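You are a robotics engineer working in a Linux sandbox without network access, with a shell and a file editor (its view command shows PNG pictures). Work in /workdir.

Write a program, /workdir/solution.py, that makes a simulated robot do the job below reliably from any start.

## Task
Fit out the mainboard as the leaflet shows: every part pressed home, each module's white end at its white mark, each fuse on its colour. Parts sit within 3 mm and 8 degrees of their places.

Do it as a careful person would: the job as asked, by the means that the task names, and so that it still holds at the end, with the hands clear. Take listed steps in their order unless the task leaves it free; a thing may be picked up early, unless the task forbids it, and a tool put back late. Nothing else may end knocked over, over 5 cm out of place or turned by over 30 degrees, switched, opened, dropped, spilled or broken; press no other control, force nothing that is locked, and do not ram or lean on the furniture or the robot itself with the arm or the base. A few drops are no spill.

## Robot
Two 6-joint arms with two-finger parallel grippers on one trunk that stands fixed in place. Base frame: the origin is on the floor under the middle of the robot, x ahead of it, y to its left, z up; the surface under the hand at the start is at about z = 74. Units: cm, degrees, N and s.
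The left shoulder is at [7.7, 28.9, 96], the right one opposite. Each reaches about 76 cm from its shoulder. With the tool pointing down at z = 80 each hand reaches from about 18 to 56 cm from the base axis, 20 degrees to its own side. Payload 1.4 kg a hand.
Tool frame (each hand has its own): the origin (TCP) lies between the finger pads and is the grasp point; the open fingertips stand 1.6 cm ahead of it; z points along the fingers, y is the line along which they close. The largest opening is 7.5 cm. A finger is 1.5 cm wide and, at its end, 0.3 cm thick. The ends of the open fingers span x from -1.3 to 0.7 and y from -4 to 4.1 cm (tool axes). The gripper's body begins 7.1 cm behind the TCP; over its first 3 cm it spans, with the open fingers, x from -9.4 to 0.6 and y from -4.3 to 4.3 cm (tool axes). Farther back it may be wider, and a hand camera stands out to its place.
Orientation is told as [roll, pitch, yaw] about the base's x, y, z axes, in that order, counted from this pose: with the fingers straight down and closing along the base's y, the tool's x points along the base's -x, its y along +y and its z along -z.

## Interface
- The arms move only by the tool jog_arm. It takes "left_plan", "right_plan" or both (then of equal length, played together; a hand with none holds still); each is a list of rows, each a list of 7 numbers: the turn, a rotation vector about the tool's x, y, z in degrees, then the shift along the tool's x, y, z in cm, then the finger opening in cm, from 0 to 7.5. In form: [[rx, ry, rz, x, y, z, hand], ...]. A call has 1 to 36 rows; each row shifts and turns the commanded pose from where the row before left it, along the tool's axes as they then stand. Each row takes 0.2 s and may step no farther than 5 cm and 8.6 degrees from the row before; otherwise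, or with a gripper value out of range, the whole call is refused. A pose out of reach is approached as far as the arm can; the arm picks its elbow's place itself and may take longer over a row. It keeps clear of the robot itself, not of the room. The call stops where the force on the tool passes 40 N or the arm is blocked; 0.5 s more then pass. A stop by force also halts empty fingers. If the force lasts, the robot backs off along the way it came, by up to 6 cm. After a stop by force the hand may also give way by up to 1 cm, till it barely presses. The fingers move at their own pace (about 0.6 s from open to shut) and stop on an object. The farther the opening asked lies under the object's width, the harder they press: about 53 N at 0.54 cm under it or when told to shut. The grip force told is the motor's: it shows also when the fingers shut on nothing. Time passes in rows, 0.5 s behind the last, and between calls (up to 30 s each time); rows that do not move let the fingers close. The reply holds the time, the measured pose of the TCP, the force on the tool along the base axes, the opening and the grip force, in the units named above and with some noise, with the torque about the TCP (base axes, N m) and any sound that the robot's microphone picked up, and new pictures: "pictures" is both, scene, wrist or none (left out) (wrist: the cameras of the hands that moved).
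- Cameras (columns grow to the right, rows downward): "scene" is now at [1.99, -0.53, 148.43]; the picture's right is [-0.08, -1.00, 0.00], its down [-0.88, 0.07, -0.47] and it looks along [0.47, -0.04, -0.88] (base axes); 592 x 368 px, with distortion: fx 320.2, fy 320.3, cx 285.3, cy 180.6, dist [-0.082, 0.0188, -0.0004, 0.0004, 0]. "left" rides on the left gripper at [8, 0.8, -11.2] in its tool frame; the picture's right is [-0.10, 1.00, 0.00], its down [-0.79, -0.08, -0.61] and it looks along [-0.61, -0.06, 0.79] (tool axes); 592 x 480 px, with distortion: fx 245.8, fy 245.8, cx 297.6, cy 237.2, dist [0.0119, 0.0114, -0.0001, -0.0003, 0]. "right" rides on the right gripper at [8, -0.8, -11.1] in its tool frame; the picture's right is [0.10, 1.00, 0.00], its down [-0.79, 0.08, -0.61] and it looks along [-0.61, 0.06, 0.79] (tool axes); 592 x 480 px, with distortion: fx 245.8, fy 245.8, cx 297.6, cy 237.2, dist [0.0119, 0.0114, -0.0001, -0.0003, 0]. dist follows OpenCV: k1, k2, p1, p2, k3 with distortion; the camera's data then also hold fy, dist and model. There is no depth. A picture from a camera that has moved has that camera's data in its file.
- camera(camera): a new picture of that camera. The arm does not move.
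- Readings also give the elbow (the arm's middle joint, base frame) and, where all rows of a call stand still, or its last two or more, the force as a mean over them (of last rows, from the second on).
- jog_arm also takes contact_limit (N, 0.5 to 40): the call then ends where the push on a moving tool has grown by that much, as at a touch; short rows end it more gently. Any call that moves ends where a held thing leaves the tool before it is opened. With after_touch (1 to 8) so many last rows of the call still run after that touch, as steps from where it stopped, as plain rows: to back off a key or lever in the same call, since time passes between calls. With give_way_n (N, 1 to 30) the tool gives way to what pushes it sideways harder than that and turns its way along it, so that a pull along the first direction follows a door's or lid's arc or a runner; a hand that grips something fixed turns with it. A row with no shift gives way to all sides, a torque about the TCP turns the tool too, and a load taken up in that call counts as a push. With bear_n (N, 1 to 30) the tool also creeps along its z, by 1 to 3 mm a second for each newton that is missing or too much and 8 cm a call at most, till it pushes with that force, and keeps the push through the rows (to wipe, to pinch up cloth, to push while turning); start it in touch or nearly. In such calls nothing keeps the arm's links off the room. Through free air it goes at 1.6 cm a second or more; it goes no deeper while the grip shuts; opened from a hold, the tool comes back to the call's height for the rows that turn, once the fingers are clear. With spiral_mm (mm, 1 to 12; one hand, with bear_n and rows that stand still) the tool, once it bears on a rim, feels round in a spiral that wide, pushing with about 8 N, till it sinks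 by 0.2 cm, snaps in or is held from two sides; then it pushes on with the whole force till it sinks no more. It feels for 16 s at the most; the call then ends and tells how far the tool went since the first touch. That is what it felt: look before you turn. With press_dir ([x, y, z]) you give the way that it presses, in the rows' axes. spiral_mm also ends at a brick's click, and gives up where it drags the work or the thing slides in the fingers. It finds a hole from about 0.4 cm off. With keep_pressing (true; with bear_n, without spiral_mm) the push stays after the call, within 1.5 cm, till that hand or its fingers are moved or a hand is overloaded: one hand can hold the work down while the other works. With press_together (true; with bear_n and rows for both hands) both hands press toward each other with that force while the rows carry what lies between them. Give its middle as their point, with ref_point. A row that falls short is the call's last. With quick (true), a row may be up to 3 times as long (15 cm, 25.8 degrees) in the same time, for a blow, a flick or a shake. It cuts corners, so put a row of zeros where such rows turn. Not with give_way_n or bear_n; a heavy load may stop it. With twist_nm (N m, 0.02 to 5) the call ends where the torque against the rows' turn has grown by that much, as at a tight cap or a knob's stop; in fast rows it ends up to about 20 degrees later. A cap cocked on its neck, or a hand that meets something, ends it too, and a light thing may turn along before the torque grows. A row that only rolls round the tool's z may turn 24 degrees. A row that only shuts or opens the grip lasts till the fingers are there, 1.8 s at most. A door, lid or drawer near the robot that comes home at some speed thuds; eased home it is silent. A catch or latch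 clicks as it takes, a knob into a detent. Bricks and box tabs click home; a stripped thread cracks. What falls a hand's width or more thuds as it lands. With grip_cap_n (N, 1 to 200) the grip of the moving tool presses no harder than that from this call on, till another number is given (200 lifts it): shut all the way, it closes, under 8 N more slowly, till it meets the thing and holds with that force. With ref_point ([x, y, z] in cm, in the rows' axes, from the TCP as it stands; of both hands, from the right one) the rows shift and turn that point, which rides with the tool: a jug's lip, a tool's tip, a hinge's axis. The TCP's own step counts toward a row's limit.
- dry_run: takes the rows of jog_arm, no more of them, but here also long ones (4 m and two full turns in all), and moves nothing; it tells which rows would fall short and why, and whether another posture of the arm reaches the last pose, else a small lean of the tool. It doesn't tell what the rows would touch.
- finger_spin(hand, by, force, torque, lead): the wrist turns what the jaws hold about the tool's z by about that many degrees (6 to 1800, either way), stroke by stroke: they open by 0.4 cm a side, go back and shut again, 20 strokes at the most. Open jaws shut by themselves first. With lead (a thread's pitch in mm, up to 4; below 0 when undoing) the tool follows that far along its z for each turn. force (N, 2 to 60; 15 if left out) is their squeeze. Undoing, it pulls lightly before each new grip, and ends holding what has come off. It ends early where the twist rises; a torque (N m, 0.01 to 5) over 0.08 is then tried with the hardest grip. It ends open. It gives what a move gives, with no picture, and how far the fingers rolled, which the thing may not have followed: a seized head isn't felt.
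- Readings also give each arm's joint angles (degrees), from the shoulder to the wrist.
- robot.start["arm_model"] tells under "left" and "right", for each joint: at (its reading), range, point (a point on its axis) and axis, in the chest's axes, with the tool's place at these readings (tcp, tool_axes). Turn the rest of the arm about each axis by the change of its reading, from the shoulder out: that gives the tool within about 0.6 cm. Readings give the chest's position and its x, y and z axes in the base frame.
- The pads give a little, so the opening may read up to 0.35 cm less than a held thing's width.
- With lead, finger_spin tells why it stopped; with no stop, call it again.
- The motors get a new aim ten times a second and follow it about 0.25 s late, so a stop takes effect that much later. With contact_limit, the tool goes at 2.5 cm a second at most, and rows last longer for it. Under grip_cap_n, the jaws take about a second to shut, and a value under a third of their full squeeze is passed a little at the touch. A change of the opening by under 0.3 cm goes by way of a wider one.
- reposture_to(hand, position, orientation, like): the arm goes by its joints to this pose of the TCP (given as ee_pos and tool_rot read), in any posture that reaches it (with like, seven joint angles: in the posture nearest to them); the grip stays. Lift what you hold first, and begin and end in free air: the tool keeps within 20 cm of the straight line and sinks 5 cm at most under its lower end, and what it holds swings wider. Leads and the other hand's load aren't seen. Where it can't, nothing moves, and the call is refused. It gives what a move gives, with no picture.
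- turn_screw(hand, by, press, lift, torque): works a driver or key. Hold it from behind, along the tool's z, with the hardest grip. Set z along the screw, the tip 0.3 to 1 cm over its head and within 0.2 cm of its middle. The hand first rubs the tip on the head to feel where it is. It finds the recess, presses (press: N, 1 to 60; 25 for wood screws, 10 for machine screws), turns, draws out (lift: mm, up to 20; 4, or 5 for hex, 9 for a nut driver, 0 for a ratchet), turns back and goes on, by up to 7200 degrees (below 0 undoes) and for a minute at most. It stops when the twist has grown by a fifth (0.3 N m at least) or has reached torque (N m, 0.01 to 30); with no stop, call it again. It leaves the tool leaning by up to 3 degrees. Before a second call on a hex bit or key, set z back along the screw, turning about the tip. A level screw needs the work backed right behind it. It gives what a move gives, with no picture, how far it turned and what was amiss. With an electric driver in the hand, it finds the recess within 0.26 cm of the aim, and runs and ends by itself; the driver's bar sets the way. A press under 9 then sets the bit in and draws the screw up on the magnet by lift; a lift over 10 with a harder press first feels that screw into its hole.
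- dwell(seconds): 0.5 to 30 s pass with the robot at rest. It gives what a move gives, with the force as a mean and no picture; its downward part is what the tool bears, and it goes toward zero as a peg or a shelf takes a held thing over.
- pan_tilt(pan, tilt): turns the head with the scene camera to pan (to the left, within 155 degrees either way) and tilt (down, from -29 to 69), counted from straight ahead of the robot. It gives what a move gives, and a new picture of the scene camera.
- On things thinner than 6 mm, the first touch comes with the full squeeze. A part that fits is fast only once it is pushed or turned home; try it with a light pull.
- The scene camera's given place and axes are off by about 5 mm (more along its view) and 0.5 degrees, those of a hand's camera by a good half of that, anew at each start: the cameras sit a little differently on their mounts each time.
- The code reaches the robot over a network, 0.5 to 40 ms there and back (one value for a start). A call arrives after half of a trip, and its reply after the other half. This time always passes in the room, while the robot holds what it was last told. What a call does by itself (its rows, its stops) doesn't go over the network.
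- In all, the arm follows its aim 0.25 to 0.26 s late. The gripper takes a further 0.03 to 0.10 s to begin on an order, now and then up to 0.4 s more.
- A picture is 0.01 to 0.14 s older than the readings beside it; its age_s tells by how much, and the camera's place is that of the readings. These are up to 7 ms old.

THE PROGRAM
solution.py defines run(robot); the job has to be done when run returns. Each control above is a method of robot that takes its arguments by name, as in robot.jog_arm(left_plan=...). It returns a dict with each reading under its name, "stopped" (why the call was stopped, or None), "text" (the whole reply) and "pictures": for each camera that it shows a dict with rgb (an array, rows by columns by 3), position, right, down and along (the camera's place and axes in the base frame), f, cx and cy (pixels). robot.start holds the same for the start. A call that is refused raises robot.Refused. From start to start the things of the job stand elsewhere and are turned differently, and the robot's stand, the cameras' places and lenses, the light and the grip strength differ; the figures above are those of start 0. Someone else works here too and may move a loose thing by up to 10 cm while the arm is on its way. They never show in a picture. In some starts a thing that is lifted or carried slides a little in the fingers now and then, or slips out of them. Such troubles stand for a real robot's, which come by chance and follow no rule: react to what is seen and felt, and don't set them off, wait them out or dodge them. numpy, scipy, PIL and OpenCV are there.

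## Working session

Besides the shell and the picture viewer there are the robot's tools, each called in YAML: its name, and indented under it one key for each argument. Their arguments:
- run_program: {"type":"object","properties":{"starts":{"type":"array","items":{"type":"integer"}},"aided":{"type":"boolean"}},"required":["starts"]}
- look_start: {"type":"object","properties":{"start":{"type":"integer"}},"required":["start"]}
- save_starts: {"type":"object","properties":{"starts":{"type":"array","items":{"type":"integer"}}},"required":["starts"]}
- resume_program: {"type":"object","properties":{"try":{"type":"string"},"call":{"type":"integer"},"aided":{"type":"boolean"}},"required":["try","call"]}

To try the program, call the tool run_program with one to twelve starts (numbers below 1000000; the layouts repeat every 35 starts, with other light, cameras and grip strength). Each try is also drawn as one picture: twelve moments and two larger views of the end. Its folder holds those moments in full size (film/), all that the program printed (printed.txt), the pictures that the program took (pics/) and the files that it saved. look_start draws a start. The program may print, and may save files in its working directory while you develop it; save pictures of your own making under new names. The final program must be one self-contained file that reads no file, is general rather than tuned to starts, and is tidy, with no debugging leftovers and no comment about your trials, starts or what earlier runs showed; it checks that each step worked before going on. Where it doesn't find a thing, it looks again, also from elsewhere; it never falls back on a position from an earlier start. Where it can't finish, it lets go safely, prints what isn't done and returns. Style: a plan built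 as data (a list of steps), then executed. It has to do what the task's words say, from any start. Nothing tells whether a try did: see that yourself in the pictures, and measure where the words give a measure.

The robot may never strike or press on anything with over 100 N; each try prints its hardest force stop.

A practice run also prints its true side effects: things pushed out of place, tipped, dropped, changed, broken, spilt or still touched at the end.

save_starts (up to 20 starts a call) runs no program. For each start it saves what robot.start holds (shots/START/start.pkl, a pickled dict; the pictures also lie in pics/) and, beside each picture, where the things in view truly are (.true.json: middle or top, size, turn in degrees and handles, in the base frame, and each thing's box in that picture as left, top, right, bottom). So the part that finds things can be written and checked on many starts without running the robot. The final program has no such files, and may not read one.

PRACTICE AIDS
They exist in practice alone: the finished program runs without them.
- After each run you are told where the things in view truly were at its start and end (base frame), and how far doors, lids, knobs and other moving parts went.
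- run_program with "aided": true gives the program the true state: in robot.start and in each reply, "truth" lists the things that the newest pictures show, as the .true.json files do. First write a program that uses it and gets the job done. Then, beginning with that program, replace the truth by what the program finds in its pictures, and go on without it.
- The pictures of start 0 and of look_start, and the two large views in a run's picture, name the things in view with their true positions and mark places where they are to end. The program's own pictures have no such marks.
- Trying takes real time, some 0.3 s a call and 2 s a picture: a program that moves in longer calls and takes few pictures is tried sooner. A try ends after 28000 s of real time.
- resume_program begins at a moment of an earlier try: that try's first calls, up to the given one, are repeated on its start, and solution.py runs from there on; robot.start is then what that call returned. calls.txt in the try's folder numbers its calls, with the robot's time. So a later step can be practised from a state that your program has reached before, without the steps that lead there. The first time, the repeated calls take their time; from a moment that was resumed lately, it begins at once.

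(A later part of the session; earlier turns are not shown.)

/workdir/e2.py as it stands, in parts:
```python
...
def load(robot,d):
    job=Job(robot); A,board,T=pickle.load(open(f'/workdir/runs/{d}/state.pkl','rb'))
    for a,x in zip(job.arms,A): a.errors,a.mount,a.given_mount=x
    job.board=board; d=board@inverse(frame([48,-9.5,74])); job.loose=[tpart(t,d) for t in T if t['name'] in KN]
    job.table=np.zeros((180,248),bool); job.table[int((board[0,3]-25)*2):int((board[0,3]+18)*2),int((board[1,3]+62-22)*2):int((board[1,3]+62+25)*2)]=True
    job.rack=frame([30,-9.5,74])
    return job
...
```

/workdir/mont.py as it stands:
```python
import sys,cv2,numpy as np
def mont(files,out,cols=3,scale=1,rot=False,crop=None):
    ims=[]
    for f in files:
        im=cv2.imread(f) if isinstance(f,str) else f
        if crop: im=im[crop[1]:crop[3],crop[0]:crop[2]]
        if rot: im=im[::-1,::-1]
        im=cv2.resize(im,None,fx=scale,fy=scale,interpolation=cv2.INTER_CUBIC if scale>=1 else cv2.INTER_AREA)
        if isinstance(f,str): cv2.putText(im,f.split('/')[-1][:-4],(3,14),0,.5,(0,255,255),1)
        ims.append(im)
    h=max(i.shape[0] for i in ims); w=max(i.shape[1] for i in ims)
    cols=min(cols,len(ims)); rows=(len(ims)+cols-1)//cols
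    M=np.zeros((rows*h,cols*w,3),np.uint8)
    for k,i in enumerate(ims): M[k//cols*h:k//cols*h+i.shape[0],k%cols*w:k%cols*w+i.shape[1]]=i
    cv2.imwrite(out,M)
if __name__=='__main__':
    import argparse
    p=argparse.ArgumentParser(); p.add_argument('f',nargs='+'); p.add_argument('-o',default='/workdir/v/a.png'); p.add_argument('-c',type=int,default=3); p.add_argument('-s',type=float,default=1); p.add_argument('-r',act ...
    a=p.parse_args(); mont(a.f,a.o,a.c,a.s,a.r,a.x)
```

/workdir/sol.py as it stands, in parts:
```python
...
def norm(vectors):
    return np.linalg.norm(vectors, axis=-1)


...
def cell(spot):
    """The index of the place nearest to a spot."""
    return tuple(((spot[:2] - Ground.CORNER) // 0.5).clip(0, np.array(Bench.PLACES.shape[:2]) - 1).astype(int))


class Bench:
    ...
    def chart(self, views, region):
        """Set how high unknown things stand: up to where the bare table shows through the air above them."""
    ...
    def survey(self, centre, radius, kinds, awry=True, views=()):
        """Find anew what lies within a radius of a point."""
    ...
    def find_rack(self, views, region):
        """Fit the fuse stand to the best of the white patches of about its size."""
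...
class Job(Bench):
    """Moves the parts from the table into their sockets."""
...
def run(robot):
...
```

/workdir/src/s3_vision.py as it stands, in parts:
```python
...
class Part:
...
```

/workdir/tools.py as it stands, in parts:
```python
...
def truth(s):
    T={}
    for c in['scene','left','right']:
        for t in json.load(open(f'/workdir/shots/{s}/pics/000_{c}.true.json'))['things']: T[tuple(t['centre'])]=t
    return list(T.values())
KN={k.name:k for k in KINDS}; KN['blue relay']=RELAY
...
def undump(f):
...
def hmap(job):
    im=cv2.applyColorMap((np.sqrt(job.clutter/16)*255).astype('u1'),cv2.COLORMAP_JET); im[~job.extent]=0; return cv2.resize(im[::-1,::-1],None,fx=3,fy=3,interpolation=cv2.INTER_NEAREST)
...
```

```bash
cd /workdir; for s in 22 2; do echo == $s; grep -n -B6 -m2 '!!!!!' runs/025_start$s/out.txt | cut -c1-190; done; sed -n '46,54p' runs/025_start22/log.txt | cut -c1-260
```

```text
== 22
48-[49] seed [34.73 36.72] 144 2 ('relay', array([34.73, 36.46, 75.18]), np.float64(0.27))
49-[49] seed [ 25.12 -27.55] 60 2 None
50-[49] seed [ 34.   -23.71] 60 3 ('yellow fuse', array([ 33.46, -24.42,  74.92]), np.float64(0.42))
51-[49] plan screen module cost 2.67 take 1.25
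52-[49] ===== screen module left axis 0 tilt -6.05 [52.42 10.79 74.71] 0.84 Style(play=0.8, skew=0, cost=0) stop None
53-[49]   travel [np.float64(48.8), np.float64(56.9), np.float64(58.2), np.float64(63.3)] 22
54:[50] !!!!! screen module the left hand fell short
55:[51] !!!!! screen module the left hand fell short
== 2
45-[49] seed [ 43.85 -24.02] 60 3 ('yellow fuse', array([ 41.93, -23.34,  74.31]), np.float64(0.48))
46-[49] seed [62.54  9.87] 12 3 ('terminal plug', array([62.16, 10.1 , 74.69]), np.float64(0.8))
47-[49] seed [43.18 41.38] 144 1 ('driver module', array([42.73, 42.24, 75.25]), np.float64(0.25))
48-[49] plan screen module cost 2.30 take 1.02
49-[49] ===== screen module left axis 1 tilt -23.64 [59.75 24.67 74.62] 0.80 Style(play=0.8, skew=0, cost=0) stop None
50-[49]   travel [np.float64(24.2), np.float64(31.6), np.float64(46.0), np.float64(34.6)] 15
51:[50] !!!!! screen module the left hand fell short
52:[51] !!!!! screen module the left hand fell short
46 l 23 [-12.59  13.02 103.22 -13.02 -13.95  12.7 ] g7.50 {} -> [30.49, 29.55, 85.1] [-1.8, 13.5, -70.0] F [0.6, 0.3, 1.1] g 7.51 0.0 None t 131.0 4.0s []
47 camera {'camera': 'left'} t None 1.1s
48 l 6 [  0.54 -14.78   0.56  -2.12   6.18  -0.32] g7.50 {} -> [36.79, 29.79, 84.72] [-2.4, -0.5, -70.3] F [0.1, -0.4, -0.4] g 7.51 0.2 None t 132.9 1.6s []
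49 camera {'camera': 'left'} t None 0.8s
50 l 21 [ -0.08  -6.51  22.3  -19.94  11.43   4.16] g6.20 {} -> [48.85, 18.84, 95.92] [-0.8, -5.5, -84.2] F [-8.7, 2.8, -3.7] g 6.19 0.0 None t 158.3 21.1s []
51 l 6 [-0.    0.   -0.   -0.3  -0.01 -3.  ] g6.20 {} -> [48.8, 18.79, 95.97] [-0.8, -5.5, -84.2] F [2.5, 0.6, 0.1] g 6.19 0.0 None t 159.3 1.4s []
52 l 6 [-0.    0.   -0.   -0.3  -0.01 -3.  ] g6.20 {} -> [48.56, 18.85, 96.44] [-0.5, -5.7, -84.3] F [1.3, 0.0, -0.6] g 6.19 0.0 None t 160.2 1.0s []
53 l 6 [-0.    0.   -0.   -0.31  0.01 -3.  ] g6.20 {} -> [48.51, 18.82, 96.69] [-0.3, -5.7, -84.3] F [2.2, -1.1, 0.2] g 6.19 0.0 None t 161.0 0.8s []
54 l 6 [-0.    0.   -0.   -0.31  0.02 -3.  ] g6.20 {} -> [48.28, 18.94, 97.22] [0.1, -6.0, -84.5] F [1.6, -1.5, 0.5] g 6.19 0.1 None t 161.9 0.9s []
```

```bash
cd /workdir; for s in 0 3; do echo == $s;  grep '!!!!!\|=====\|travel' runs/025_start$s/out.txt | cut -c1-190 | head -42; done
```

```text
== 0
[49] ===== screen module right axis 0 tilt -30.42 [61.03 -6.53 74.74] 0.83 Style(play=0.8, skew=0, cost=0) stop None
[50]   travel [np.float64(17.9), np.float64(22.5), np.float64(33.8), np.float64(28.1)] 23
[51] !!!!! screen module the right hand fell short
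[52] !!!!! screen module the right hand fell short
[63] ===== screen module right axis 0 tilt -30.42 [61.03 -6.53 74.74] 0.83 Style(play=0.8, skew=0, cost=0) stop None
[63]   travel [np.float64(18.8), np.float64(22.5), np.float64(32.4), np.float64(28.1)] 32
[64] !!!!! screen module the right hand fell short
[65] !!!!! screen module the right hand fell short
[66]   travel [np.float64(10.4), np.float64(8.1), np.float64(30.5), np.float64(13.7)] 28
[74]   travel [np.float64(15.9), np.float64(5.6), np.float64(34.0), np.float64(11.2)] 8
[76]   travel [np.float64(16.5), np.float64(22.0), np.float64(29.6), np.float64(27.6)] 31
[78] ===== screen module right axis 0 tilt -36.42 [61.03 -6.53 74.74] 0.83 Style(play=0.8, skew=0, cost=0) stop None
[78]   travel [np.float64(22.8), np.float64(5.6), np.float64(31.9), np.float64(11.2)] 14
[79] !!!!! screen module the right hand fell short
[88]   travel [np.float64(11.2), np.float64(15.3), np.float64(28.5), np.float64(20.9)] 23
[90] ===== screen module left axis 1 tilt -42.47 [60.84 -6.71 74.92] 0.85 Style(play=0.8, skew=0, cost=0) stop None
[90]   travel [np.float64(13.1), np.float64(18.7), np.float64(28.6), np.float64(24.3)] 22
[91] !!!!! screen module the right hand fell short
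[92] !!!!! screen module the right hand fell short
[105] ===== screen module right axis 0 tilt -30.22 [60.96 -6.76 74.9 ] 0.84 Style(play=0.8, skew=0, cost=0) stop None
[105]   travel [np.float64(16.8), np.float64(22.4), np.float64(30.8), np.float64(28.0)] 39
[106] !!!!! screen module the right hand fell short
[107] !!!!! screen module the right hand fell short
[120] ===== screen module left axis 1 tilt -43.48 [60.94 -6.77 74.85] 0.83 Style(play=0.8, skew=0, cost=0) stop None
[121]   travel [np.float64(15.7), np.float64(5.6), np.float64(38.0), np.float64(11.2)] 26
[135] !!!!! screen module stopped in row 5 (left hand): the arm was blocked; the commanded pose is now the measured one
[136] !!!!! screen module the left hand fell short
== 3
[51] ===== screen module left axis 0 tilt -41.89 [66.31  5.38 74.57] 0.82 Style(play=0.5, skew=12, cost=3.0) stop [35.75 28.25]
[53] !!!!! screen module the screen module is no longer where it was
[54] !!!!! screen module the left hand fell short
[55] !!!!! screen module the left hand fell short
[56] !!!!! screen module the left hand fell short
[71] ===== screen module left axis 1 tilt -41.33 [66.17  5.48 74.66] 0.76 Style(play=0.5, skew=-25, cost=4.083333333333334) stop [50.25 16.75]
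[73] !!!!! screen module the screen module is no longer where it was
[90] ===== screen module left axis 0 tilt -42.14 [66.49  5.39 74.6 ] 0.79 Style(play=0.5, skew=12, cost=3.0) stop [35.75 28.25]
[90]   travel [np.float64(14.6), np.float64(20.2), np.float64(32.3), np.float64(25.8)] 19
[91] !!!!! screen module the left hand fell short
[109] ===== screen module left axis 1 tilt -43.29 [66.48  5.47 74.68] 0.82 Style(play=0.5, skew=-25, cost=4.083333333333334) stop [50.25 16.75]
[129] ===== screen module left axis 1 tilt -11.95 [50.17 16.72 74.7 ] 1.00 Style(play=0.8, skew=0, cost=0) stop None
[131] ===== screen module left axis 1 tilt -12.40 [49.75 17.06 74.66] 1.00 Style(play=0.8, skew=0, cost=0) stop None
[142] !!!!! screen module the screen module sits too badly in the fingers
[158] ===== screen module left axis 1 tilt -11.63 [42.04  5.96 74.58] 0.80 Style(play=0.8, skew=0, cost=0) stop None
[184] ===== processor module left axis 0 tilt -11.89 [56.14 23.26 74.31] 0.88 Style(play=0.8, skew=0, cost=0) stop None
[204] ===== driver module 1 left axis 1 tilt -17.94 [57.87 18.66 74.82] 0.81 Style(play=0.8, skew=0, cost=0) stop [50.75 21.75]
[222] ===== driver module 1 left axis 1 tilt -18.00 [50.81 21.76 75.13] 1.00 Style(play=0.8, skew=0, cost=0) stop None
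[244] ===== driver module 2 left axis 1 tilt -23.19 [43.46 20.03 74.86] 0.80 Style(play=0.8, skew=0, cost=0) stop None
[265] ===== driver module 3 left axis 0 tilt 5.65 [34.7  20.34 74.74] 0.75 Style(play=0.8, skew=0, cost=0) stop [36.25 20.75]
[274] !!!!! driver module 3 the driver module is not square in the fingers
[288] ===== driver module 3 left axis 1 tilt -0.61 [35.89 21.14 75.08] 0.80 Style(play=0.8, skew=0, cost=0) stop [36.25 21.25]
[303] ===== driver module 3 left axis 1 tilt -30.00 [36.25 21.38 75.13] 1.00 Style(play=0.8, skew=0, cost=0) stop None
[323] ===== driver module 4 right axis 1 tilt -29.76 [41.72 16.29 74.95] 0.79 Style(play=0.8, skew=0, cost=0) stop None
[346] ===== driver module 5 right axis 0 tilt -25.36 [42.98 10.98 74.75] 0.74 Style(play=0.8, skew=0, cost=0) stop None
[369] ===== relay 1 right axis 1 tilt -16.71 [37.48 12.02 74.7 ] 0.98 Style(play=0.8, skew=0, cost=0) stop None
[393] ===== relay 2 right axis 0 tilt -37.42 [64.49 -5.81 74.53] 0.87 Style(play=0.8, skew=0, cost=0) stop None
[415] ===== red fuse right axis 0 tilt 21.15 [32.21  0.19 73.88] 0.93 Style(play=0.5, skew=25, cost=4.083333333333334) stop [ 47.07 -23.14]
[431] ===== red fuse right axis 0 tilt 1.62 [ 46.67 -22.16  74.24] 1.00 Style(play=0.8, skew=0, cost=0) stop [ 47.07 -23.14]
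[433] ===== red fuse right axis 0 tilt -43.33 [ 47.23 -22.08  74.03] 1.00 Style(play=0.8, skew=0, cost=0) stop None
[454] ===== blue fuse right axis 0 tilt 9.04 [ 31.48 -15.04  73.95] 0.96 Style(play=0.5, skew=-55, cost=6.583333333333333) stop [ 49.86 -18.48]
[466] !!!!! blue fuse something new lies in the way
[482] ===== blue fuse right axis 0 tilt 2.10 [ 43.23 -21.47  73.94] 0.97 Style(play=0.8, skew=0, cost=0) stop [ 47.07 -23.14]
[498] ===== blue fuse right axis 0 tilt -43.19 [ 46.36 -22.29  74.24] 1.00 Style(play=0.8, skew=0, cost=0) stop None
[543] ===== yellow fuse left axis 0 tilt 24.92 [32.8  10.17 74.36] 0.79 Style(play=0.8, skew=0, cost=0) stop [35.93 16.64]
[560] ===== yellow fuse right axis 0 tilt -43.19 [36.25 15.71 74.24] 1.00 Style(play=0.8, skew=0, cost=0) stop None
[598] ===== terminal plug 1 right axis 1 tilt -47.62 [ 69.09 -17.1   74.78] 0.84 Style(play=0.5, skew=12, cost=3.0) stop [41.75  8.25]
[614] ===== terminal plug 1 left axis 1 tilt -29.99 [41.44  8.34 75.  ] 1.00 Style(play=0.8, skew=0, cost=0) stop None
[617] ===== terminal plug 1 left axis 1 tilt -30.22 [41.33  7.43 74.73] 1.00 Style(play=0.8, skew=0, cost=0) stop None
[637] ===== terminal plug 2 right axis 1 tilt -41.09 [ 63.44 -14.01  74.84] 0.80 Style(play=0.8, skew=0, cost=0) stop None
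[648] !!!!! terminal plug 2 the right hand fell short
[649] !!!!! terminal plug 2 the right hand fell short
```

```bash
cd /workdir; cat >> tools.py <<'EOF'
def bench2(run,k=0):
    s=int(run.split('start')[1]); import glob
    class R: start=pickle.load(open(f'/workdir/shots/{s%35}/start.pkl','rb'))
    job=Job(R); views,_,job.board,job.extent,job.clutter,A,c,r,job.seated,job.rack,L=undump(sorted(glob.glob(f'/workdir/runs/{run}/snap/*survey.pkl'))[k])
    job.loose=[Part(KN[n],p) for n,p in L]; job.inland=job.extent
    for a,x in zip(job.arms,A): a.errors,a.mount,a.given_mount=x
    return job,views,np.array(c),r
EOF
cat > t8.py <<'EOF'
from tools import *
ims=[]
for s in (22,2,0,3):
    job,views,c,r=bench2(f'025_start{s}'); job.find_rack(views,job.extent); region=job.extent&(norm(job.PLACES-c[:2])<r)
    job.chart(views,region); im=hmap(job)
    for t in truth(s):
        if t['name'] in KN: i,j=cell(np.array(t['centre'])); cv2.circle(im,((247-j)*3,(179-i)*3),3,(255,255,255),-1)
    ims.append(im[30:470]); import glob
    sc=cv2.imread(sorted(glob.glob(f'runs/025_start{s}/pics/*scene.png'))[1]); ims.append(cv2.resize(sc,(744,440)))
mont(ims,'v/a.png',2); im=cv2.imread('v/a.png'); cv2.imwrite('v/a.png',cv2.resize(im,None,fx=.8,fy=.8,interpolation=cv2.INTER_AREA))
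EOF
python3 t8.py
```

```text
(no output)
```

View /workdir/v/a.png

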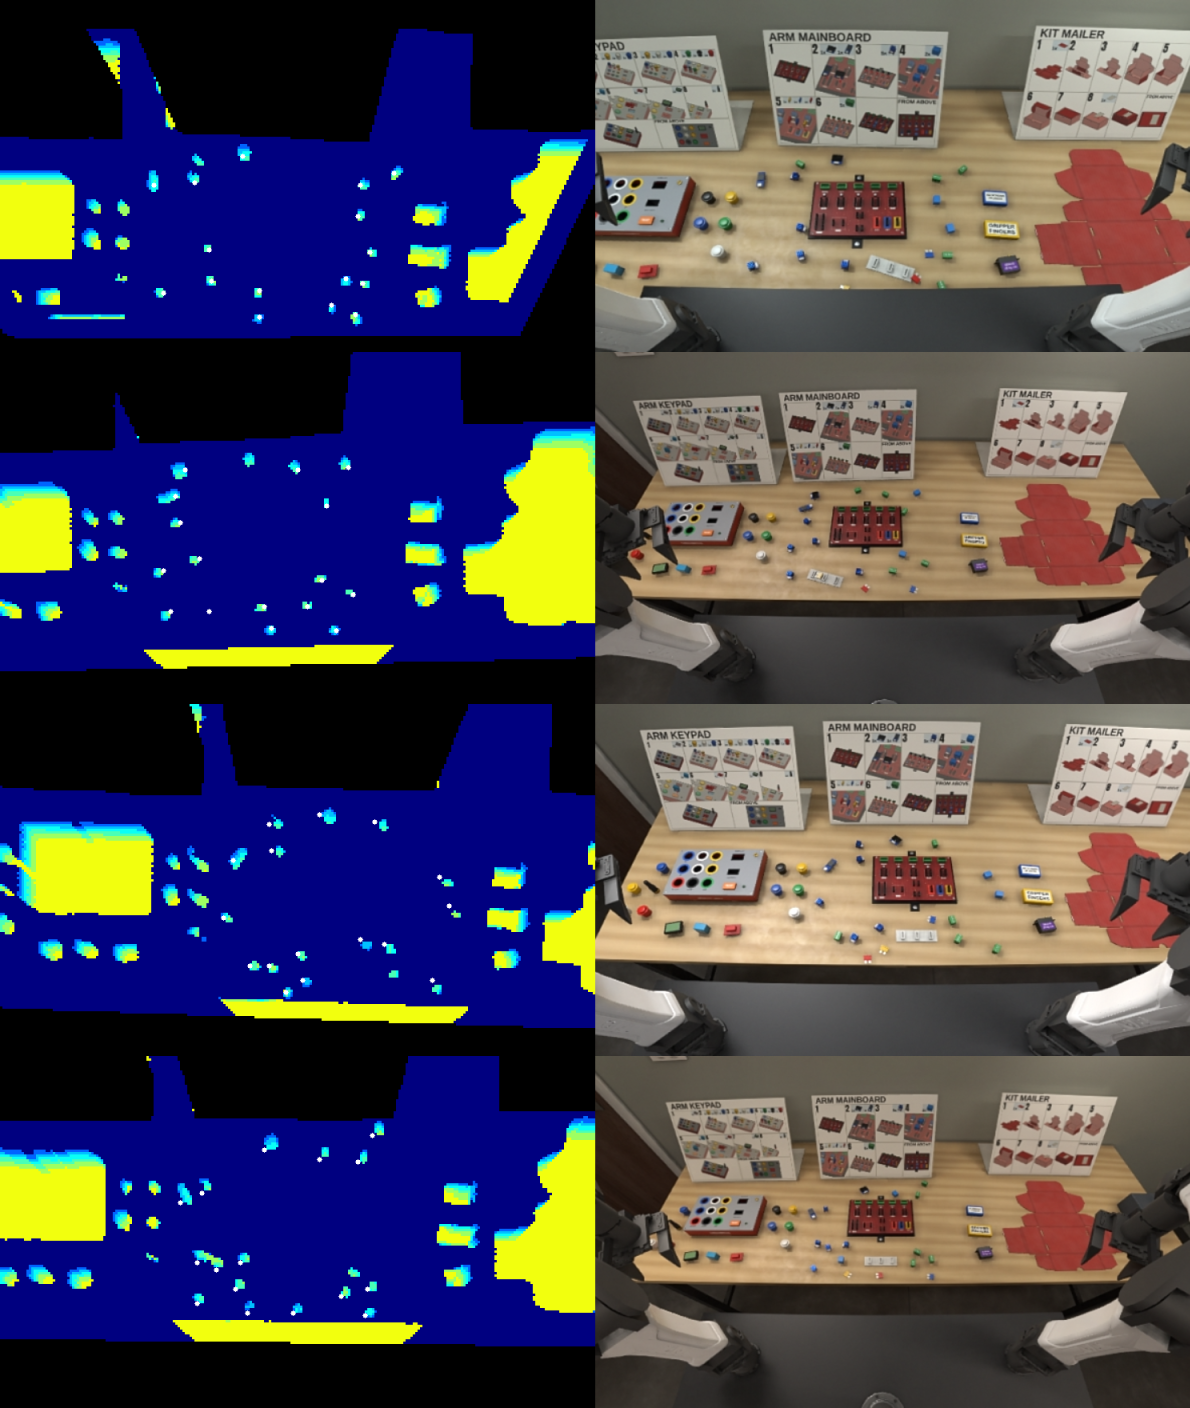

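```bash
cd /workdir; awk -F'[][]' '$2>=637 && $2<=700' runs/025_start3/out.txt | grep -v "seed\|board\|racks" | cut -c1-170 | head -36; awk '$1>=646 && $1<=668' runs/025_start3/log.txt | grep -v camera | cut -c1-250
```

```text
[637] seated? [0.82 0.57 0.56] 39 [ 0.   -0.   -0.04 -0.02 -0.01  0.07] ('terminal plug', [58.5, 8.5, 76.6], 90.0, 0)
[637] plan terminal plug cost 4.15 take 2.00
[637] ===== terminal plug 2 right axis 1 tilt -41.09 [ 63.44 -14.01  74.84] 0.80 Style(play=0.8, skew=0, cost=0) stop None
[640] hover 0.79 [-0.02  0.35 -0.15  0.32  0.18 -0.18] [(0.79, [-1.0, 0.0, 72.0]), (0.77, [0.0, -0.0, 72.0])]
[642] look [0.78 0.78] [-0.02  0.11  0.08  0.81  0.07 -0.04] tips over foot 2.39 F -0.10 off [ 0.36 -0.16  1.34 -0.8  -0.4   0.02]
[644] look [0.74 0.74] [ 0.04 -0.06  0.01  1.2  -0.45 -0.26] tips over foot 0.84 F 0.00 off [-0.12  0.16 -0.21 -1.17  0.84  0.53]
[647]   held [0.42 0.67] 0.67 1 [-0.02 -0.02 -0.14  0.04 -1.69 -0.1 ] gap 2.02
[648] !!!!! terminal plug 2 the right hand fell short
[649] !!!!! terminal plug 2 the right hand fell short
[652] set down 4.60 [-0.13  0.11 -0.19  0.04 -0.15 -0.06]
[655] scan 5 cover [0.86 1.   1.   1.  ]
[665] plan terminal plug cost 2.40 take 0.57
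[665] ===== terminal plug 2 left axis 1 tilt -30.02 [ 37.   -15.86  74.85] 0.80 Style(play=0.8, skew=0, cost=0) stop None
[668] hover 0.85 [-0.23 -0.3  -0.1  -0.49  0.19  0.34] [(0.85, [-0.0, 0.0, 96.0]), (0.85, [-1.0, 0.0, 96.0]), (0.8, [73.0, -67.0, 71.0]), (0.74, [134.0, -120.0, 1.0])]
[670] look [0.88 0.88] [-0.03 -0.11  0.06 -0.1   0.09 -0.59] tips over foot 2.62 F 1.00 off [ 0.    0.09  1.57  0.05 -0.38  0.31]
[673] look [0.85 0.85] [ 0.02  0.03 -0.02  0.17  0.38 -0.46] tips over foot 1.18 F 0.40 off [-0.15 -0.1   0.12 -0.47 -0.13  0.38]
[676]   held [0.8 0.8] 0.80 1 [ 0.    0.   -0.07 -0.19  0.06  0.18] gap 1.99
[678]   held [0.82 0.75] 0.82 0 [-0.    0.   -0.   -0.01 -0.    0.01] gap 1.99
[678] gauge off [ 0.17 -0.58  3.73 -0.89 -0.93 -0.85] F 0.00 ('terminal plug', [58.5, 4.0, 80.4], 88.0, 1)
[680]   held [0.69 0.68] 0.69 0 [-0.    0.   -0.   -0.01  0.    0.01] gap 1.99
[680] gauge off [ 0.12  0.19  0.62 -0.1  -0.06  0.25] F 4.70 ('terminal plug', [58.4, 4.7, 77.4], 90.0, 0)
[682]   held [0.72 0.68] 0.72 0 [ 0.    0.    0.   -0.   -0.    0.01] gap 1.99
[682] gauge off [ 0.24  0.    0.44 -0.24 -0.1   0.24] F 4.50 ('terminal plug', [58.5, 4.5, 77.2], 90.0, 0)
[683]    call {} stopped in row 5 (left hand): the arm was blocked (hand on something outside); the commanded pose is now the measured one [] F [9.2, -6.7, 0.2]
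[683] !!!!! terminal plug 2 stopped in row 5 (left hand): the arm was blocked (hand on something outside); the commanded pose is now the measured one
[684] !!!!! terminal plug 2 the left hand fell short
[687] set down 2.00 [ 0.   -0.11 -0.5  -0.29  0.2   0.35]
[690] scan 5 cover [0.82 0.9  1.   1.  ]
[700] plan terminal plug cost 2.34 take 0.51
[700] ===== terminal plug 2 left axis 1 tilt -30.11 [50.6  16.44 74.87] 0.79 Style(play=0.8, skew=0, cost=0) stop None
646 r 4 [-0.    0.    0.   -2.09  0.03 -2.15] g0.00 {} -> [62.41, -12.93, 79.06] [1.8, -43.8, 74.2] F [3.1, -0.6, -0.8] g 2.02 52.8 None t 1314.1 1.0s []
648 r 18 [39.68  4.75 62.21 -7.06 14.74  3.63] g0.00 {} -> [61.37, -8.32, 81.89] [4.6, -32.2, 52.4] F [-1.7, -0.9, 0.2] g 2.02 53.0 None t 1317.0 1.9s []
649 r 4 [ 0.   -0.    0.   -1.61  0.22 -2.52] g0.00 {} -> [61.2, -8.36, 82.69] [4.7, -32.1, 52.4] F [-1.4, -0.2, -0.6] g 2.02 52.7 None t 1318.0 0.9s []
650 r 4 [ 0.   -0.    0.   -1.6   0.23 -2.52] g0.00 {} -> [60.76, -8.41, 83.97] [5.1, -31.8, 52.2] F [-0.7, 0.1, -0.6] g 2.02 53.1 None t 1319.2 0.8s []
651 r 22 [ 47.76  -5.08 103.82  10.76  -6.45   2.02] g0.00 {} -> [48.01, -16.52, 79.57] [-1.8, -35.9, -57.1] F [0.9, 0.3, 0.4] g 2.02 52.8 None t 1324.3 3.5s []
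652 r 9 [ 1.46  1.48 -1.21  3.27 -0.7   3.92] g0.00 {} -> [47.9, -16.49, 75.83] [-1.8, -35.9, -57.1] F [2.7, 0.4, 4.6] g 2.02 52.9 None t 1326.7 1.5s []
653 r 2 [-1.39 -1.43  1.07 -1.08  0.76 -0.79] g0.00 {} -> [48.0, -16.47, 75.91] [-1.9, -36.5, -57.3] F [0.3, 0.2, 0.3] g 2.02 53.2 None t 1327.6 0.8s []
654 r 1 [0. 0. 0. 0. 0. 0.] g2.82 {} -> [48.02, -16.48, 75.72] [-2.1, -36.4, -57.2] F [-1.5, -1.1, 0.4] g 2.78 0.0 None t 1328.9 0.6s []
655 r 5 [-0.    0.    0.   -1.77 -0.09 -2.4 ] g2.82 {} -> [47.77, -16.7, 77.93] [-2.6, -36.4, -56.8] F [-0.2, 0.7, -0.9] g 2.78 0.0 None t 1330.4 0.7s []
656 r 10 [-11.43  37.38  18.3   -1.33   2.55  -6.71] g7.50 {} -> [49.08, -14.98, 85.53] [14.4, 2.6, -71.7] F [1.0, 0.6, -0.1] g 7.5 0.0 None t 1334.5 1.5s []
658 r 26 [   7.7     0.28 -150.41   -0.57   -5.      0.76] g7.50 {} -> [49.39, -15.23, 84.94] [-13.0, -1.6, 76.9] F [0.4, 0.2, 0.6] g 7.5 0.1 None t 1340.4 2.4s []
660 r 7 [-14.32 -15.31   1.07   6.37  -1.47  -0.57] g7.50 {} -> [49.49, -21.76, 84.8] [1.6, -16.4, 77.0] F [1.4, -0.3, -0.2] g 7.5 0.1 None t 1342.5 1.0s []
662 r 19 [-0.59 -0.16 90.01 -3.1   6.24  1.42] g7.50 {} -> [49.06, -15.21, 85.61] [17.0, 1.5, -12.1] F [-2.3, 0.0, -1.0] g 7.5 0.1 None t 1347.1 1.7s []
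664 r 10 [ 0.38 -7.18 29.17  2.99  5.96  2.22] g7.50 {} -> [48.89, -8.06, 84.71] [15.0, 3.1, -42.3] F [2.0, -0.2, 0.5] g 7.5 0.1 None t 1349.8 1.0s []
666 r 16 [ 12.    -0.58 -15.34  -2.11 -41.24 -21.33] g7.50 {} -> [23.55, -45.88, 99.14] [3.1, -0.3, -27.7] F [0.4, -0.6, -0.2] g 7.5 0.0 None t 1357.2 2.4s []
667 l 27 [ 25.96 -21.45 111.77 -42.1  -54.91  31.6 ] g5.50 {} -> [36.88, -13.81, 82.43] [-4.0, -28.0, -79.4] F [-7.4, 7.3, -0.5] g 5.48 0.0 None t 1363.5 2.2s []
```

```bash
cd /workdir; grep "PUSHED\|seated?\|hover" runs/025_start3/out.txt | sed 's/np.float64//g' | cut -c1-190 | head -70
```

```text
[53] hover None None []
[73] hover None None []
[112] hover 0.83 [ 0.18 -0.3   0.01 -0.46  0.51 -0.08] [(0.83, [0.0, -1.0, 31.0]), (0.48, [1.0, -0.0, -149.0])]
[131] hover 0.76 [ -0.41   0.33  -0.04  -0.49  -0.26 -22.77] [(0.76, [-0.0, -0.0, -38.0]), (0.72, [0.0, -1.0, -36.0]), (0.42, [-1.0, 0.0, 143.0])]
[133] hover 0.81 [ 0.02 -0.04 -0.06 -1.15  0.01 -0.64] [(0.81, [-1.0, -1.0, -38.0]), (0.41, [-1.0, 3.0, 141.0])]
[160] hover 0.69 [-0.08 -0.16 -0.02 -0.17  0.68 -0.37] [(0.69, [-0.0, 0.0, -120.0]), (0.52, [-1.0, 2.0, 59.0])]
[179] PUSHED screen module sink 0.26 z 0.25 near 0.08
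[184] seated? [0.75 0.75 0.75] 86 [-0.01  0.02  0.24  0.1  -0.04  0.86] ('screen module', [48.8, 4.8, 76.5], -90.0, 3)
[186] hover 0.88 [-0.    0.02  0.02  0.69  0.22  0.38] [(0.88, [1.0, 0.0, 26.0]), (0.46, [-0.0, 0.0, -154.0])]
[199] PUSHED processor module sink 0.52 z 0.01 near 0.02
[204] seated? [0.8  0.8  0.35] 136 [ 0.    0.    0.05 -0.37 -0.33  0.15] ('processor module', [49.0, 9.0, 76.3], -90.0, 0)
[206] hover 0.75 [ 0.24  0.23  0.1   0.09 -0.12  0.33] [(0.75, [0.0, 0.0, -166.0]), (0.46, [-0.0, -0.0, 15.0])]
[224] hover 0.82 [-0.3  -0.36 -0.05 -0.13  0.18  0.43] [(0.82, [0.0, 0.0, 80.0]), (0.65, [-0.0, 0.0, -100.0])]
[239] PUSHED driver module sink 0.46 z 0.13 near 0.04
[244] seated? [0.51 0.51 0.33] 66 [ 0.01  0.04 -0.01  3.35 -0.63 -0.04] ('driver module', [54.2, 8.5, 76.7], -90.0, 2)
[246] hover 0.82 [ 0.04 -0.1   0.02  0.53  0.03  0.12] [(0.82, [0.0, 1.0, -11.0]), (0.64, [2.0, -0.0, 169.0])]
[260] PUSHED driver module sink 0.41 z 0.06 near 0.04
[265] seated? [0.53 0.53 0.37] 76 [ 0.04  0.04  0.05  2.84 -2.18  0.29] ('driver module', [54.2, 4.5, 76.7], -90.0, 2)
[267] hover 0.75 [ 0.02 -0.09 -0.06 -0.11 -0.05 -0.16] [(0.75, [0.0, -1.0, -143.0]), (0.73, [-1.0, -0.0, -143.0]), (0.72, [-1.0, -0.0, -143.0]), (0.56, [0.0, 0.0, 37.0])]
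[290] hover 0.76 [ 0.03  0.06  0.   -0.18  0.32  0.69] [(0.76, [-0.0, -1.0, 180.0]), (0.47, [1.0, -0.0, 2.0])]
[305] hover 0.85 [-0.03  0.24 -0.06  0.24  0.66  0.62] [(0.85, [-0.0, 1.0, -99.0]), (0.61, [1.0, 1.0, 81.0])]
[318] PUSHED driver module sink 0.45 z 0.07 near 0.02
[323] seated? [0.59 0.58 0.51] 79 [ 0.04  0.02  0.03  1.86 -2.17  0.45] ('driver module', [54.2, 0.5, 76.7], -90.0, 2)
[326] hover 0.83 [-0.05 -0.21  0.15 -0.13  0.12  0.08] [(0.83, [0.0, 0.0, 18.0]), (0.65, [-1.0, 0.0, -162.0])]
[341] PUSHED driver module sink 0.46 z 0.12 near 0.01
[346] seated? [0.59 0.6  0.52] 76 [ 0.04 -0.02  0.08 -0.62 -2.33  0.43] ('driver module', [54.2, -3.5, 76.8], -90.0, 1)
[348] hover 0.71 [-0.09 -0.21  0.21 -0.42  0.36 -1.06] [(0.71, [1.0, -1.0, -93.0]), (0.58, [-1.0, -0.0, 87.0])]
[364] PUSHED driver module sink 0.05 z 0.14 near 0.14
[369] seated? [0.5  0.55 0.55] 52 [-0.01 -0.03  0.25 -1.3   2.99  0.73] ('driver module', [54.3, -7.0, 76.5], -90.0, 0)
[371] hover 0.97 [-0.09  0.22 -0.02  1.52  1.55 -1.23] [(0.98, [124.0, -130.0, 0.0]), (0.98, [-72.0, -68.0, -72.0]), (0.98, [67.0, -71.0, 67.0]), (0.97, [0.0, -0.0, 87.0])]
[388] PUSHED relay sink 0.42 z 0.01 near 0.01
[393] seated? [0.9 0.9 0.9] 72 [-0.01  0.    0.11 -0.15 -0.13 -0.42] ('blue relay', [50.7, 0.0, 76.8], 90.0, 2)
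[395] hover 0.95 [-0.08 -0.03  0.1  -1.99  0.78 -2.16] [(0.95, [87.0, 25.0, 25.0]), (0.95, [31.0, -109.0, -110.0]), (0.95, [-1.0, 1.0, 121.0]), (0.9, [80.0, -48.0, -47.0])]
[410] PUSHED relay sink 0.29 z 0.02 near 0.02
[415] seated? [0.83 0.82 0.57] 64 [-0.05 -0.01  0.09 -0.26  1.54 -0.25] ('blue relay', [47.4, 0.0, 76.8], -90.0, 3)
[417] hover 0.91 [-0.02  0.27 -0.01 -2.    0.41 -2.08] [(0.91, [85.0, 4.0, 4.0]), (0.89, [87.0, 4.0, 5.0])]
[433] hover 0.96 [ 0.99  0.14 -0.21  0.28  0.14 26.68] [(0.96, [21.0, -110.0, -120.0])]
[435] hover 0.71 [ 0.06 -0.1  -0.11 -0.02  0.16 -0.26] [(0.71, [21.0, -110.0, -120.0]), (0.71, [21.0, -110.0, -120.0]), (0.71, [20.0, -110.0, -120.0])]
[449] PUSHED red fuse sink 0.46 z -0.17 near 0.02
[454] seated? [0.6  0.61 0.83] 27 [ 0.    0.09  0.7   4.48 -0.13  0.05] ('red fuse', [49.0, -3.9, 76.6], 90.0, 1)
[456] hover 0.97 [-0.01  0.03 -0.02  0.32 -0.13 -0.17] [(0.97, [87.0, -7.0, -7.0]), (0.97, [85.0, -7.0, -7.0]), (0.97, [85.0, -7.0, -8.0])]
[484] hover 0.95 [-0.01  0.13 -0.15  0.07 -0.83  0.11] [(0.95, [63.0, 69.0, 75.0]), (0.95, [64.0, 70.0, 75.0])]
[500] hover 0.94 [ 0.3  -0.19 -0.19  0.19  0.38 -1.48] [(0.94, [18.0, -112.0, -122.0]), (0.93, [19.0, -111.0, -121.0])]
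[520] PUSHED blue fuse sink 0.08 z 0.70 near 0.32
[524] PUSHED blue fuse sink 0.07 z 0.72 near 0.33
[538] PUSHED blue fuse sink 0.52 z 0.16 near 0.15
[543] seated? [0.71 0.76 0.86] 26 [ 0.    0.    0.52 -0.25 -0.39  1.26] ('blue fuse', [49.0, -6.2, 76.6], 92.0, 1)
[546] hover 0.66 [-0.18 -0.4  -0.01  0.05  0.07 -3.22] [(0.66, [31.0, 103.0, 113.0])]
[563] hover 0.65 [-0.14  0.32 -0.13 -0.03 -0.08 -5.91] [(0.65, [85.0, 10.0, 11.0]), (0.63, [84.0, 7.0, 8.0])]
[593] PUSHED yellow fuse sink -0.01 z -0.20 near 0.09
[598] seated? [0.6  0.77 0.79] 25 [ 0.   -0.    0.47 -0.22 -0.34  0.53] ('yellow fuse', [48.8, -8.5, 76.9], 90.0, 22)
[600] hover 0.69 [ 0.22 -0.02 -0.14  0.14 -0.38 -0.47] [(0.69, [0.0, -0.0, 147.0]), (0.57, [0.0, 1.0, 122.0]), (0.57, [0.0, 0.0, -5.0])]
[617] hover 0.84 [  -0.12   -0.91   -0.27   -0.51   -0.17 -167.48] [(0.84, [0.0, 1.0, 81.0]), (0.83, [0.0, 1.0, 80.0]), (0.83, [-1.0, 0.0, -100.0])]
[619] hover 0.86 [  -0.03   -0.15   -0.1    -0.48   -0.76 -178.18] [(0.86, [-0.0, 0.0, 82.0]), (0.86, [-0.0, 0.0, 81.0]), (0.86, [-1.0, -0.0, -99.0])]
[632] PUSHED terminal plug sink 0.60 z -0.10 near 0.02
[637] seated? [0.82 0.57 0.56] 39 [ 0.   -0.   -0.04 -0.02 -0.01  0.07] ('terminal plug', [58.5, 8.5, 76.6], 90.0, 0)
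[640] hover 0.79 [-0.02  0.35 -0.15  0.32  0.18 -0.18] [(0.79, [-1.0, 0.0, 72.0]), (0.77, [0.0, -0.0, 72.0])]
[668] hover 0.85 [-0.23 -0.3  -0.1  -0.49  0.19  0.34] [(0.85, [-0.0, 0.0, 96.0]), (0.85, [-1.0, 0.0, 96.0]), (0.8, [73.0, -67.0, 71.0]), (0.74, [134.0, -120.0, 1.0])]
[702] hover 0.76 [ 0.02  0.02 -0.19  0.45 -0.1   0.41] [(0.76, [-0.0, -1.0, 60.0]), (0.66, [-91.0, -53.0, -89.0]), (0.61, [-92.0, 155.0, 2.0])]
[732] hover 0.75 [-0.02  0.06 -0.12  0.17  0.43 -0.11] [(0.75, [0.0, -0.0, 60.0]), (0.67, [-91.0, -52.0, -92.0]), (0.61, [48.0, -81.0, 47.0])]
[764] hover 0.75 [-0.08  0.21  0.04 -0.13  0.16 -0.07] [(0.75, [0.0, 0.0, 60.0]), (0.63, [-86.0, 157.0, -2.0])]
[799] hover 0.82 [ 0.08 -0.17 -0.19  0.36 -0.2   0.11] [(0.82, [-0.0, 0.0, 120.0]), (0.73, [88.0, -52.0, 91.0])]
```

```bash
cd /workdir; cat > sn.py <<'EOF'
import sys,glob,cv2,numpy as np
from mont import mont
run=sys.argv[1]; ims=[]; size=250
for a in sys.argv[2:]:
    if a.startswith('s='): size=int(a[2:]); continue
    lo,hi=(map(int,a.split('-')) if '-' in a else (int(a),)*2)
    ims+=[f for f in sorted(glob.glob(f'runs/{run}/snap/*.png')) if lo<=int(f.split('/')[-1][:4])<=hi]
mont([cv2.resize(cv2.imread(f),(size,size),interpolation=cv2.INTER_AREA) for f in ims],'v/a.png',1500//size)
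EOF
python3 sn.py 025_start3 53 73 170-184 348-369 s=300; awk -F'[][]' '($2>=170 && $2<=184)||($2>=348 && $2<=369)' runs/025_start3/out.txt | grep -v "seed\|racks" | cut -c1-150
```

```text
[171]   board 0.81 659 [-0.18 -0.01 -0.1   0.18  0.17 -0.13]
[171]   held [0.74 0.71] 0.74 0 [ 0.   -0.    0.    0.   -0.01  0.  ] gap 2.68
[171] gauge off [ 0.4   0.1   0.71 -0.14 -0.47  0.18] F 6.50 ('screen module', [49.2, 4.9, 77.0], -90.0, 2)
[173]   board 0.84 671 [-0.19 -0.07 -0.11  0.14  0.19 -0.19]
[173]   held [0.78 0.73] 0.78 0 [ 0.   -0.    0.    0.   -0.01 -0.01] gap 2.68
[173] gauge off [ 0.12  0.24  0.71  0.33 -0.12  0.27] F 6.30 ('screen module', [48.9, 5.0, 77.0], -90.0, 2)
[175]   board 0.82 659 [-0.27 -0.14 -0.1   0.1   0.22 -0.28]
[175]   held [0.8  0.75] 0.80 0 [ 0.   -0.    0.    0.   -0.01  0.  ] gap 2.68
[175] gauge off [ 0.11  0.17  0.71  0.15 -0.48  0.05] F 6.00 ('screen module', [48.9, 5.0, 77.0], -90.0, 2)
[177]   board 0.82 656 [-0.28 -0.17 -0.11  0.11  0.21 -0.3 ]
[177]   held [0.74 0.64] 0.74 0 [ 0.   -0.    0.   -0.   -0.   -0.01] gap 2.68
[177] gauge off [-0.03  0.01  0.5   0.06 -0.29  0.23] F 4.20 ('screen module', [48.8, 4.8, 76.8], -90.0, 2)
[179]   board 0.82 636 [ 0.04 -0.01  0.02 -0.01 -0.3  -0.01]
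[179]   held [0.76 0.72] 0.76 0 [ 0.   -0.    0.   -0.   -0.   -0.01] gap 2.68
[179] gauge off [-0.03  0.01  0.25  0.1   0.03  0.23] F 23.10 ('screen module', [48.8, 4.8, 76.5], -90.0, 2)
[179] PUSHED screen module sink 0.26 z 0.25 near 0.08
[184]   board 0.88 715 [-0.17 -0.22 -0.03 -0.08  0.07 -0.27]
[184] seated? [0.75 0.75 0.75] 86 [-0.01  0.02  0.24  0.1  -0.04  0.86] ('screen module', [48.8, 4.8, 76.5], -90.0, 3)
[184] plan processor module cost 2.23 take 0.13
[184] ===== processor module left axis 0 tilt -11.89 [56.14 23.26 74.31] 0.88 Style(play=0.8, skew=0, cost=0) stop None
[348] hover 0.71 [-0.09 -0.21  0.21 -0.42  0.36 -1.06] [(0.71, [1.0, -1.0, -93.0]), (0.58, [-1.0, -0.0, 87.0])]
[350] look [0.66 0.66] [-0.17  0.06  0.08 -0.19  0.93  0.27] tips over foot 2.90 F 0.10 off [ 0.06 -0.09  1.55 -0.07 -0.84 -0.65]
[353] look [0.6  0.59] [-0.08 -0.    0.13  0.26 -0.15  0.14] tips over foot 1.20 F -1.40 off [ 0.04  0.17 -0.15 -0.18  0.2   0.13]
[356]   held [0.51 0.52] 0.52 1 [ 0.02  0.02 -0.03  0.14  0.01 -0.14] gap 1.21
[358]   board 0.75 525 [-0.04 -0.02  0.02  0.12 -0.06 -0.05]
[358]   held [0.59 0.54] 0.59 0 [ 0.    0.    0.    0.01 -0.01 -0.  ] gap 1.20
[358] gauge off [ 0.17  0.29  3.21  0.23 -0.29  0.02] F -0.70 ('driver module', [54.4, -7.0, 79.8], -91.0, 2)
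[360]   board 0.74 385 [-0.06 -0.07 -0.08 -0.2   0.05  0.06]
[360]   held [0.63 0.57] 0.63 0 [ 0.    0.    0.    0.01 -0.01 -0.  ] gap 1.20
[360] gauge off [ 0.29  0.13  0.19  0.53 -0.2  -0.24] F 6.50 ('driver module', [54.5, -7.2, 76.8], -91.0, 2)
[362]   board 0.74 372 [-0.04 -0.09 -0.13 -0.29  0.11  0.05]
[362]   held [0.62 0.59] 0.62 0 [ 0.    0.    0.    0.01 -0.01  0.01] gap 1.20
[362] gauge off [ 0.1   0.13  0.18  0.7  -0.17  0.1 ] F 5.00 ('driver module', [54.3, -7.2, 76.8], -90.0, 2)
[364]   board 0.75 369 [ 0.13  0.   -0.18  0.16 -0.05  0.08]
[364]   held [0.63 0.56] 0.63 0 [ 0.    0.    0.   -0.   -0.    0.01] gap 1.20
[364] gauge off [ 0.08  0.13  0.14  0.6  -0.17 -0.09] F 22.10 ('driver module', [54.3, -7.2, 76.8], -91.0, 1)
[364] PUSHED driver module sink 0.05 z 0.14 near 0.14
[369]   board 0.78 525 [-0.04  0.03 -0.02 -0.13  0.01 -0.02]
[369] seated? [0.5  0.55 0.55] 52 [-0.01 -0.03  0.25 -1.3   2.99  0.73] ('driver module', [54.3, -7.0, 76.5], -90.0, 0)
[369] plan relay cost 1.17 take 0.44
[369] ===== relay 1 right axis 1 tilt -16.71 [37.48 12.02 74.7 ] 0.98 Style(play=0.8, skew=0, cost=0) stop None
```

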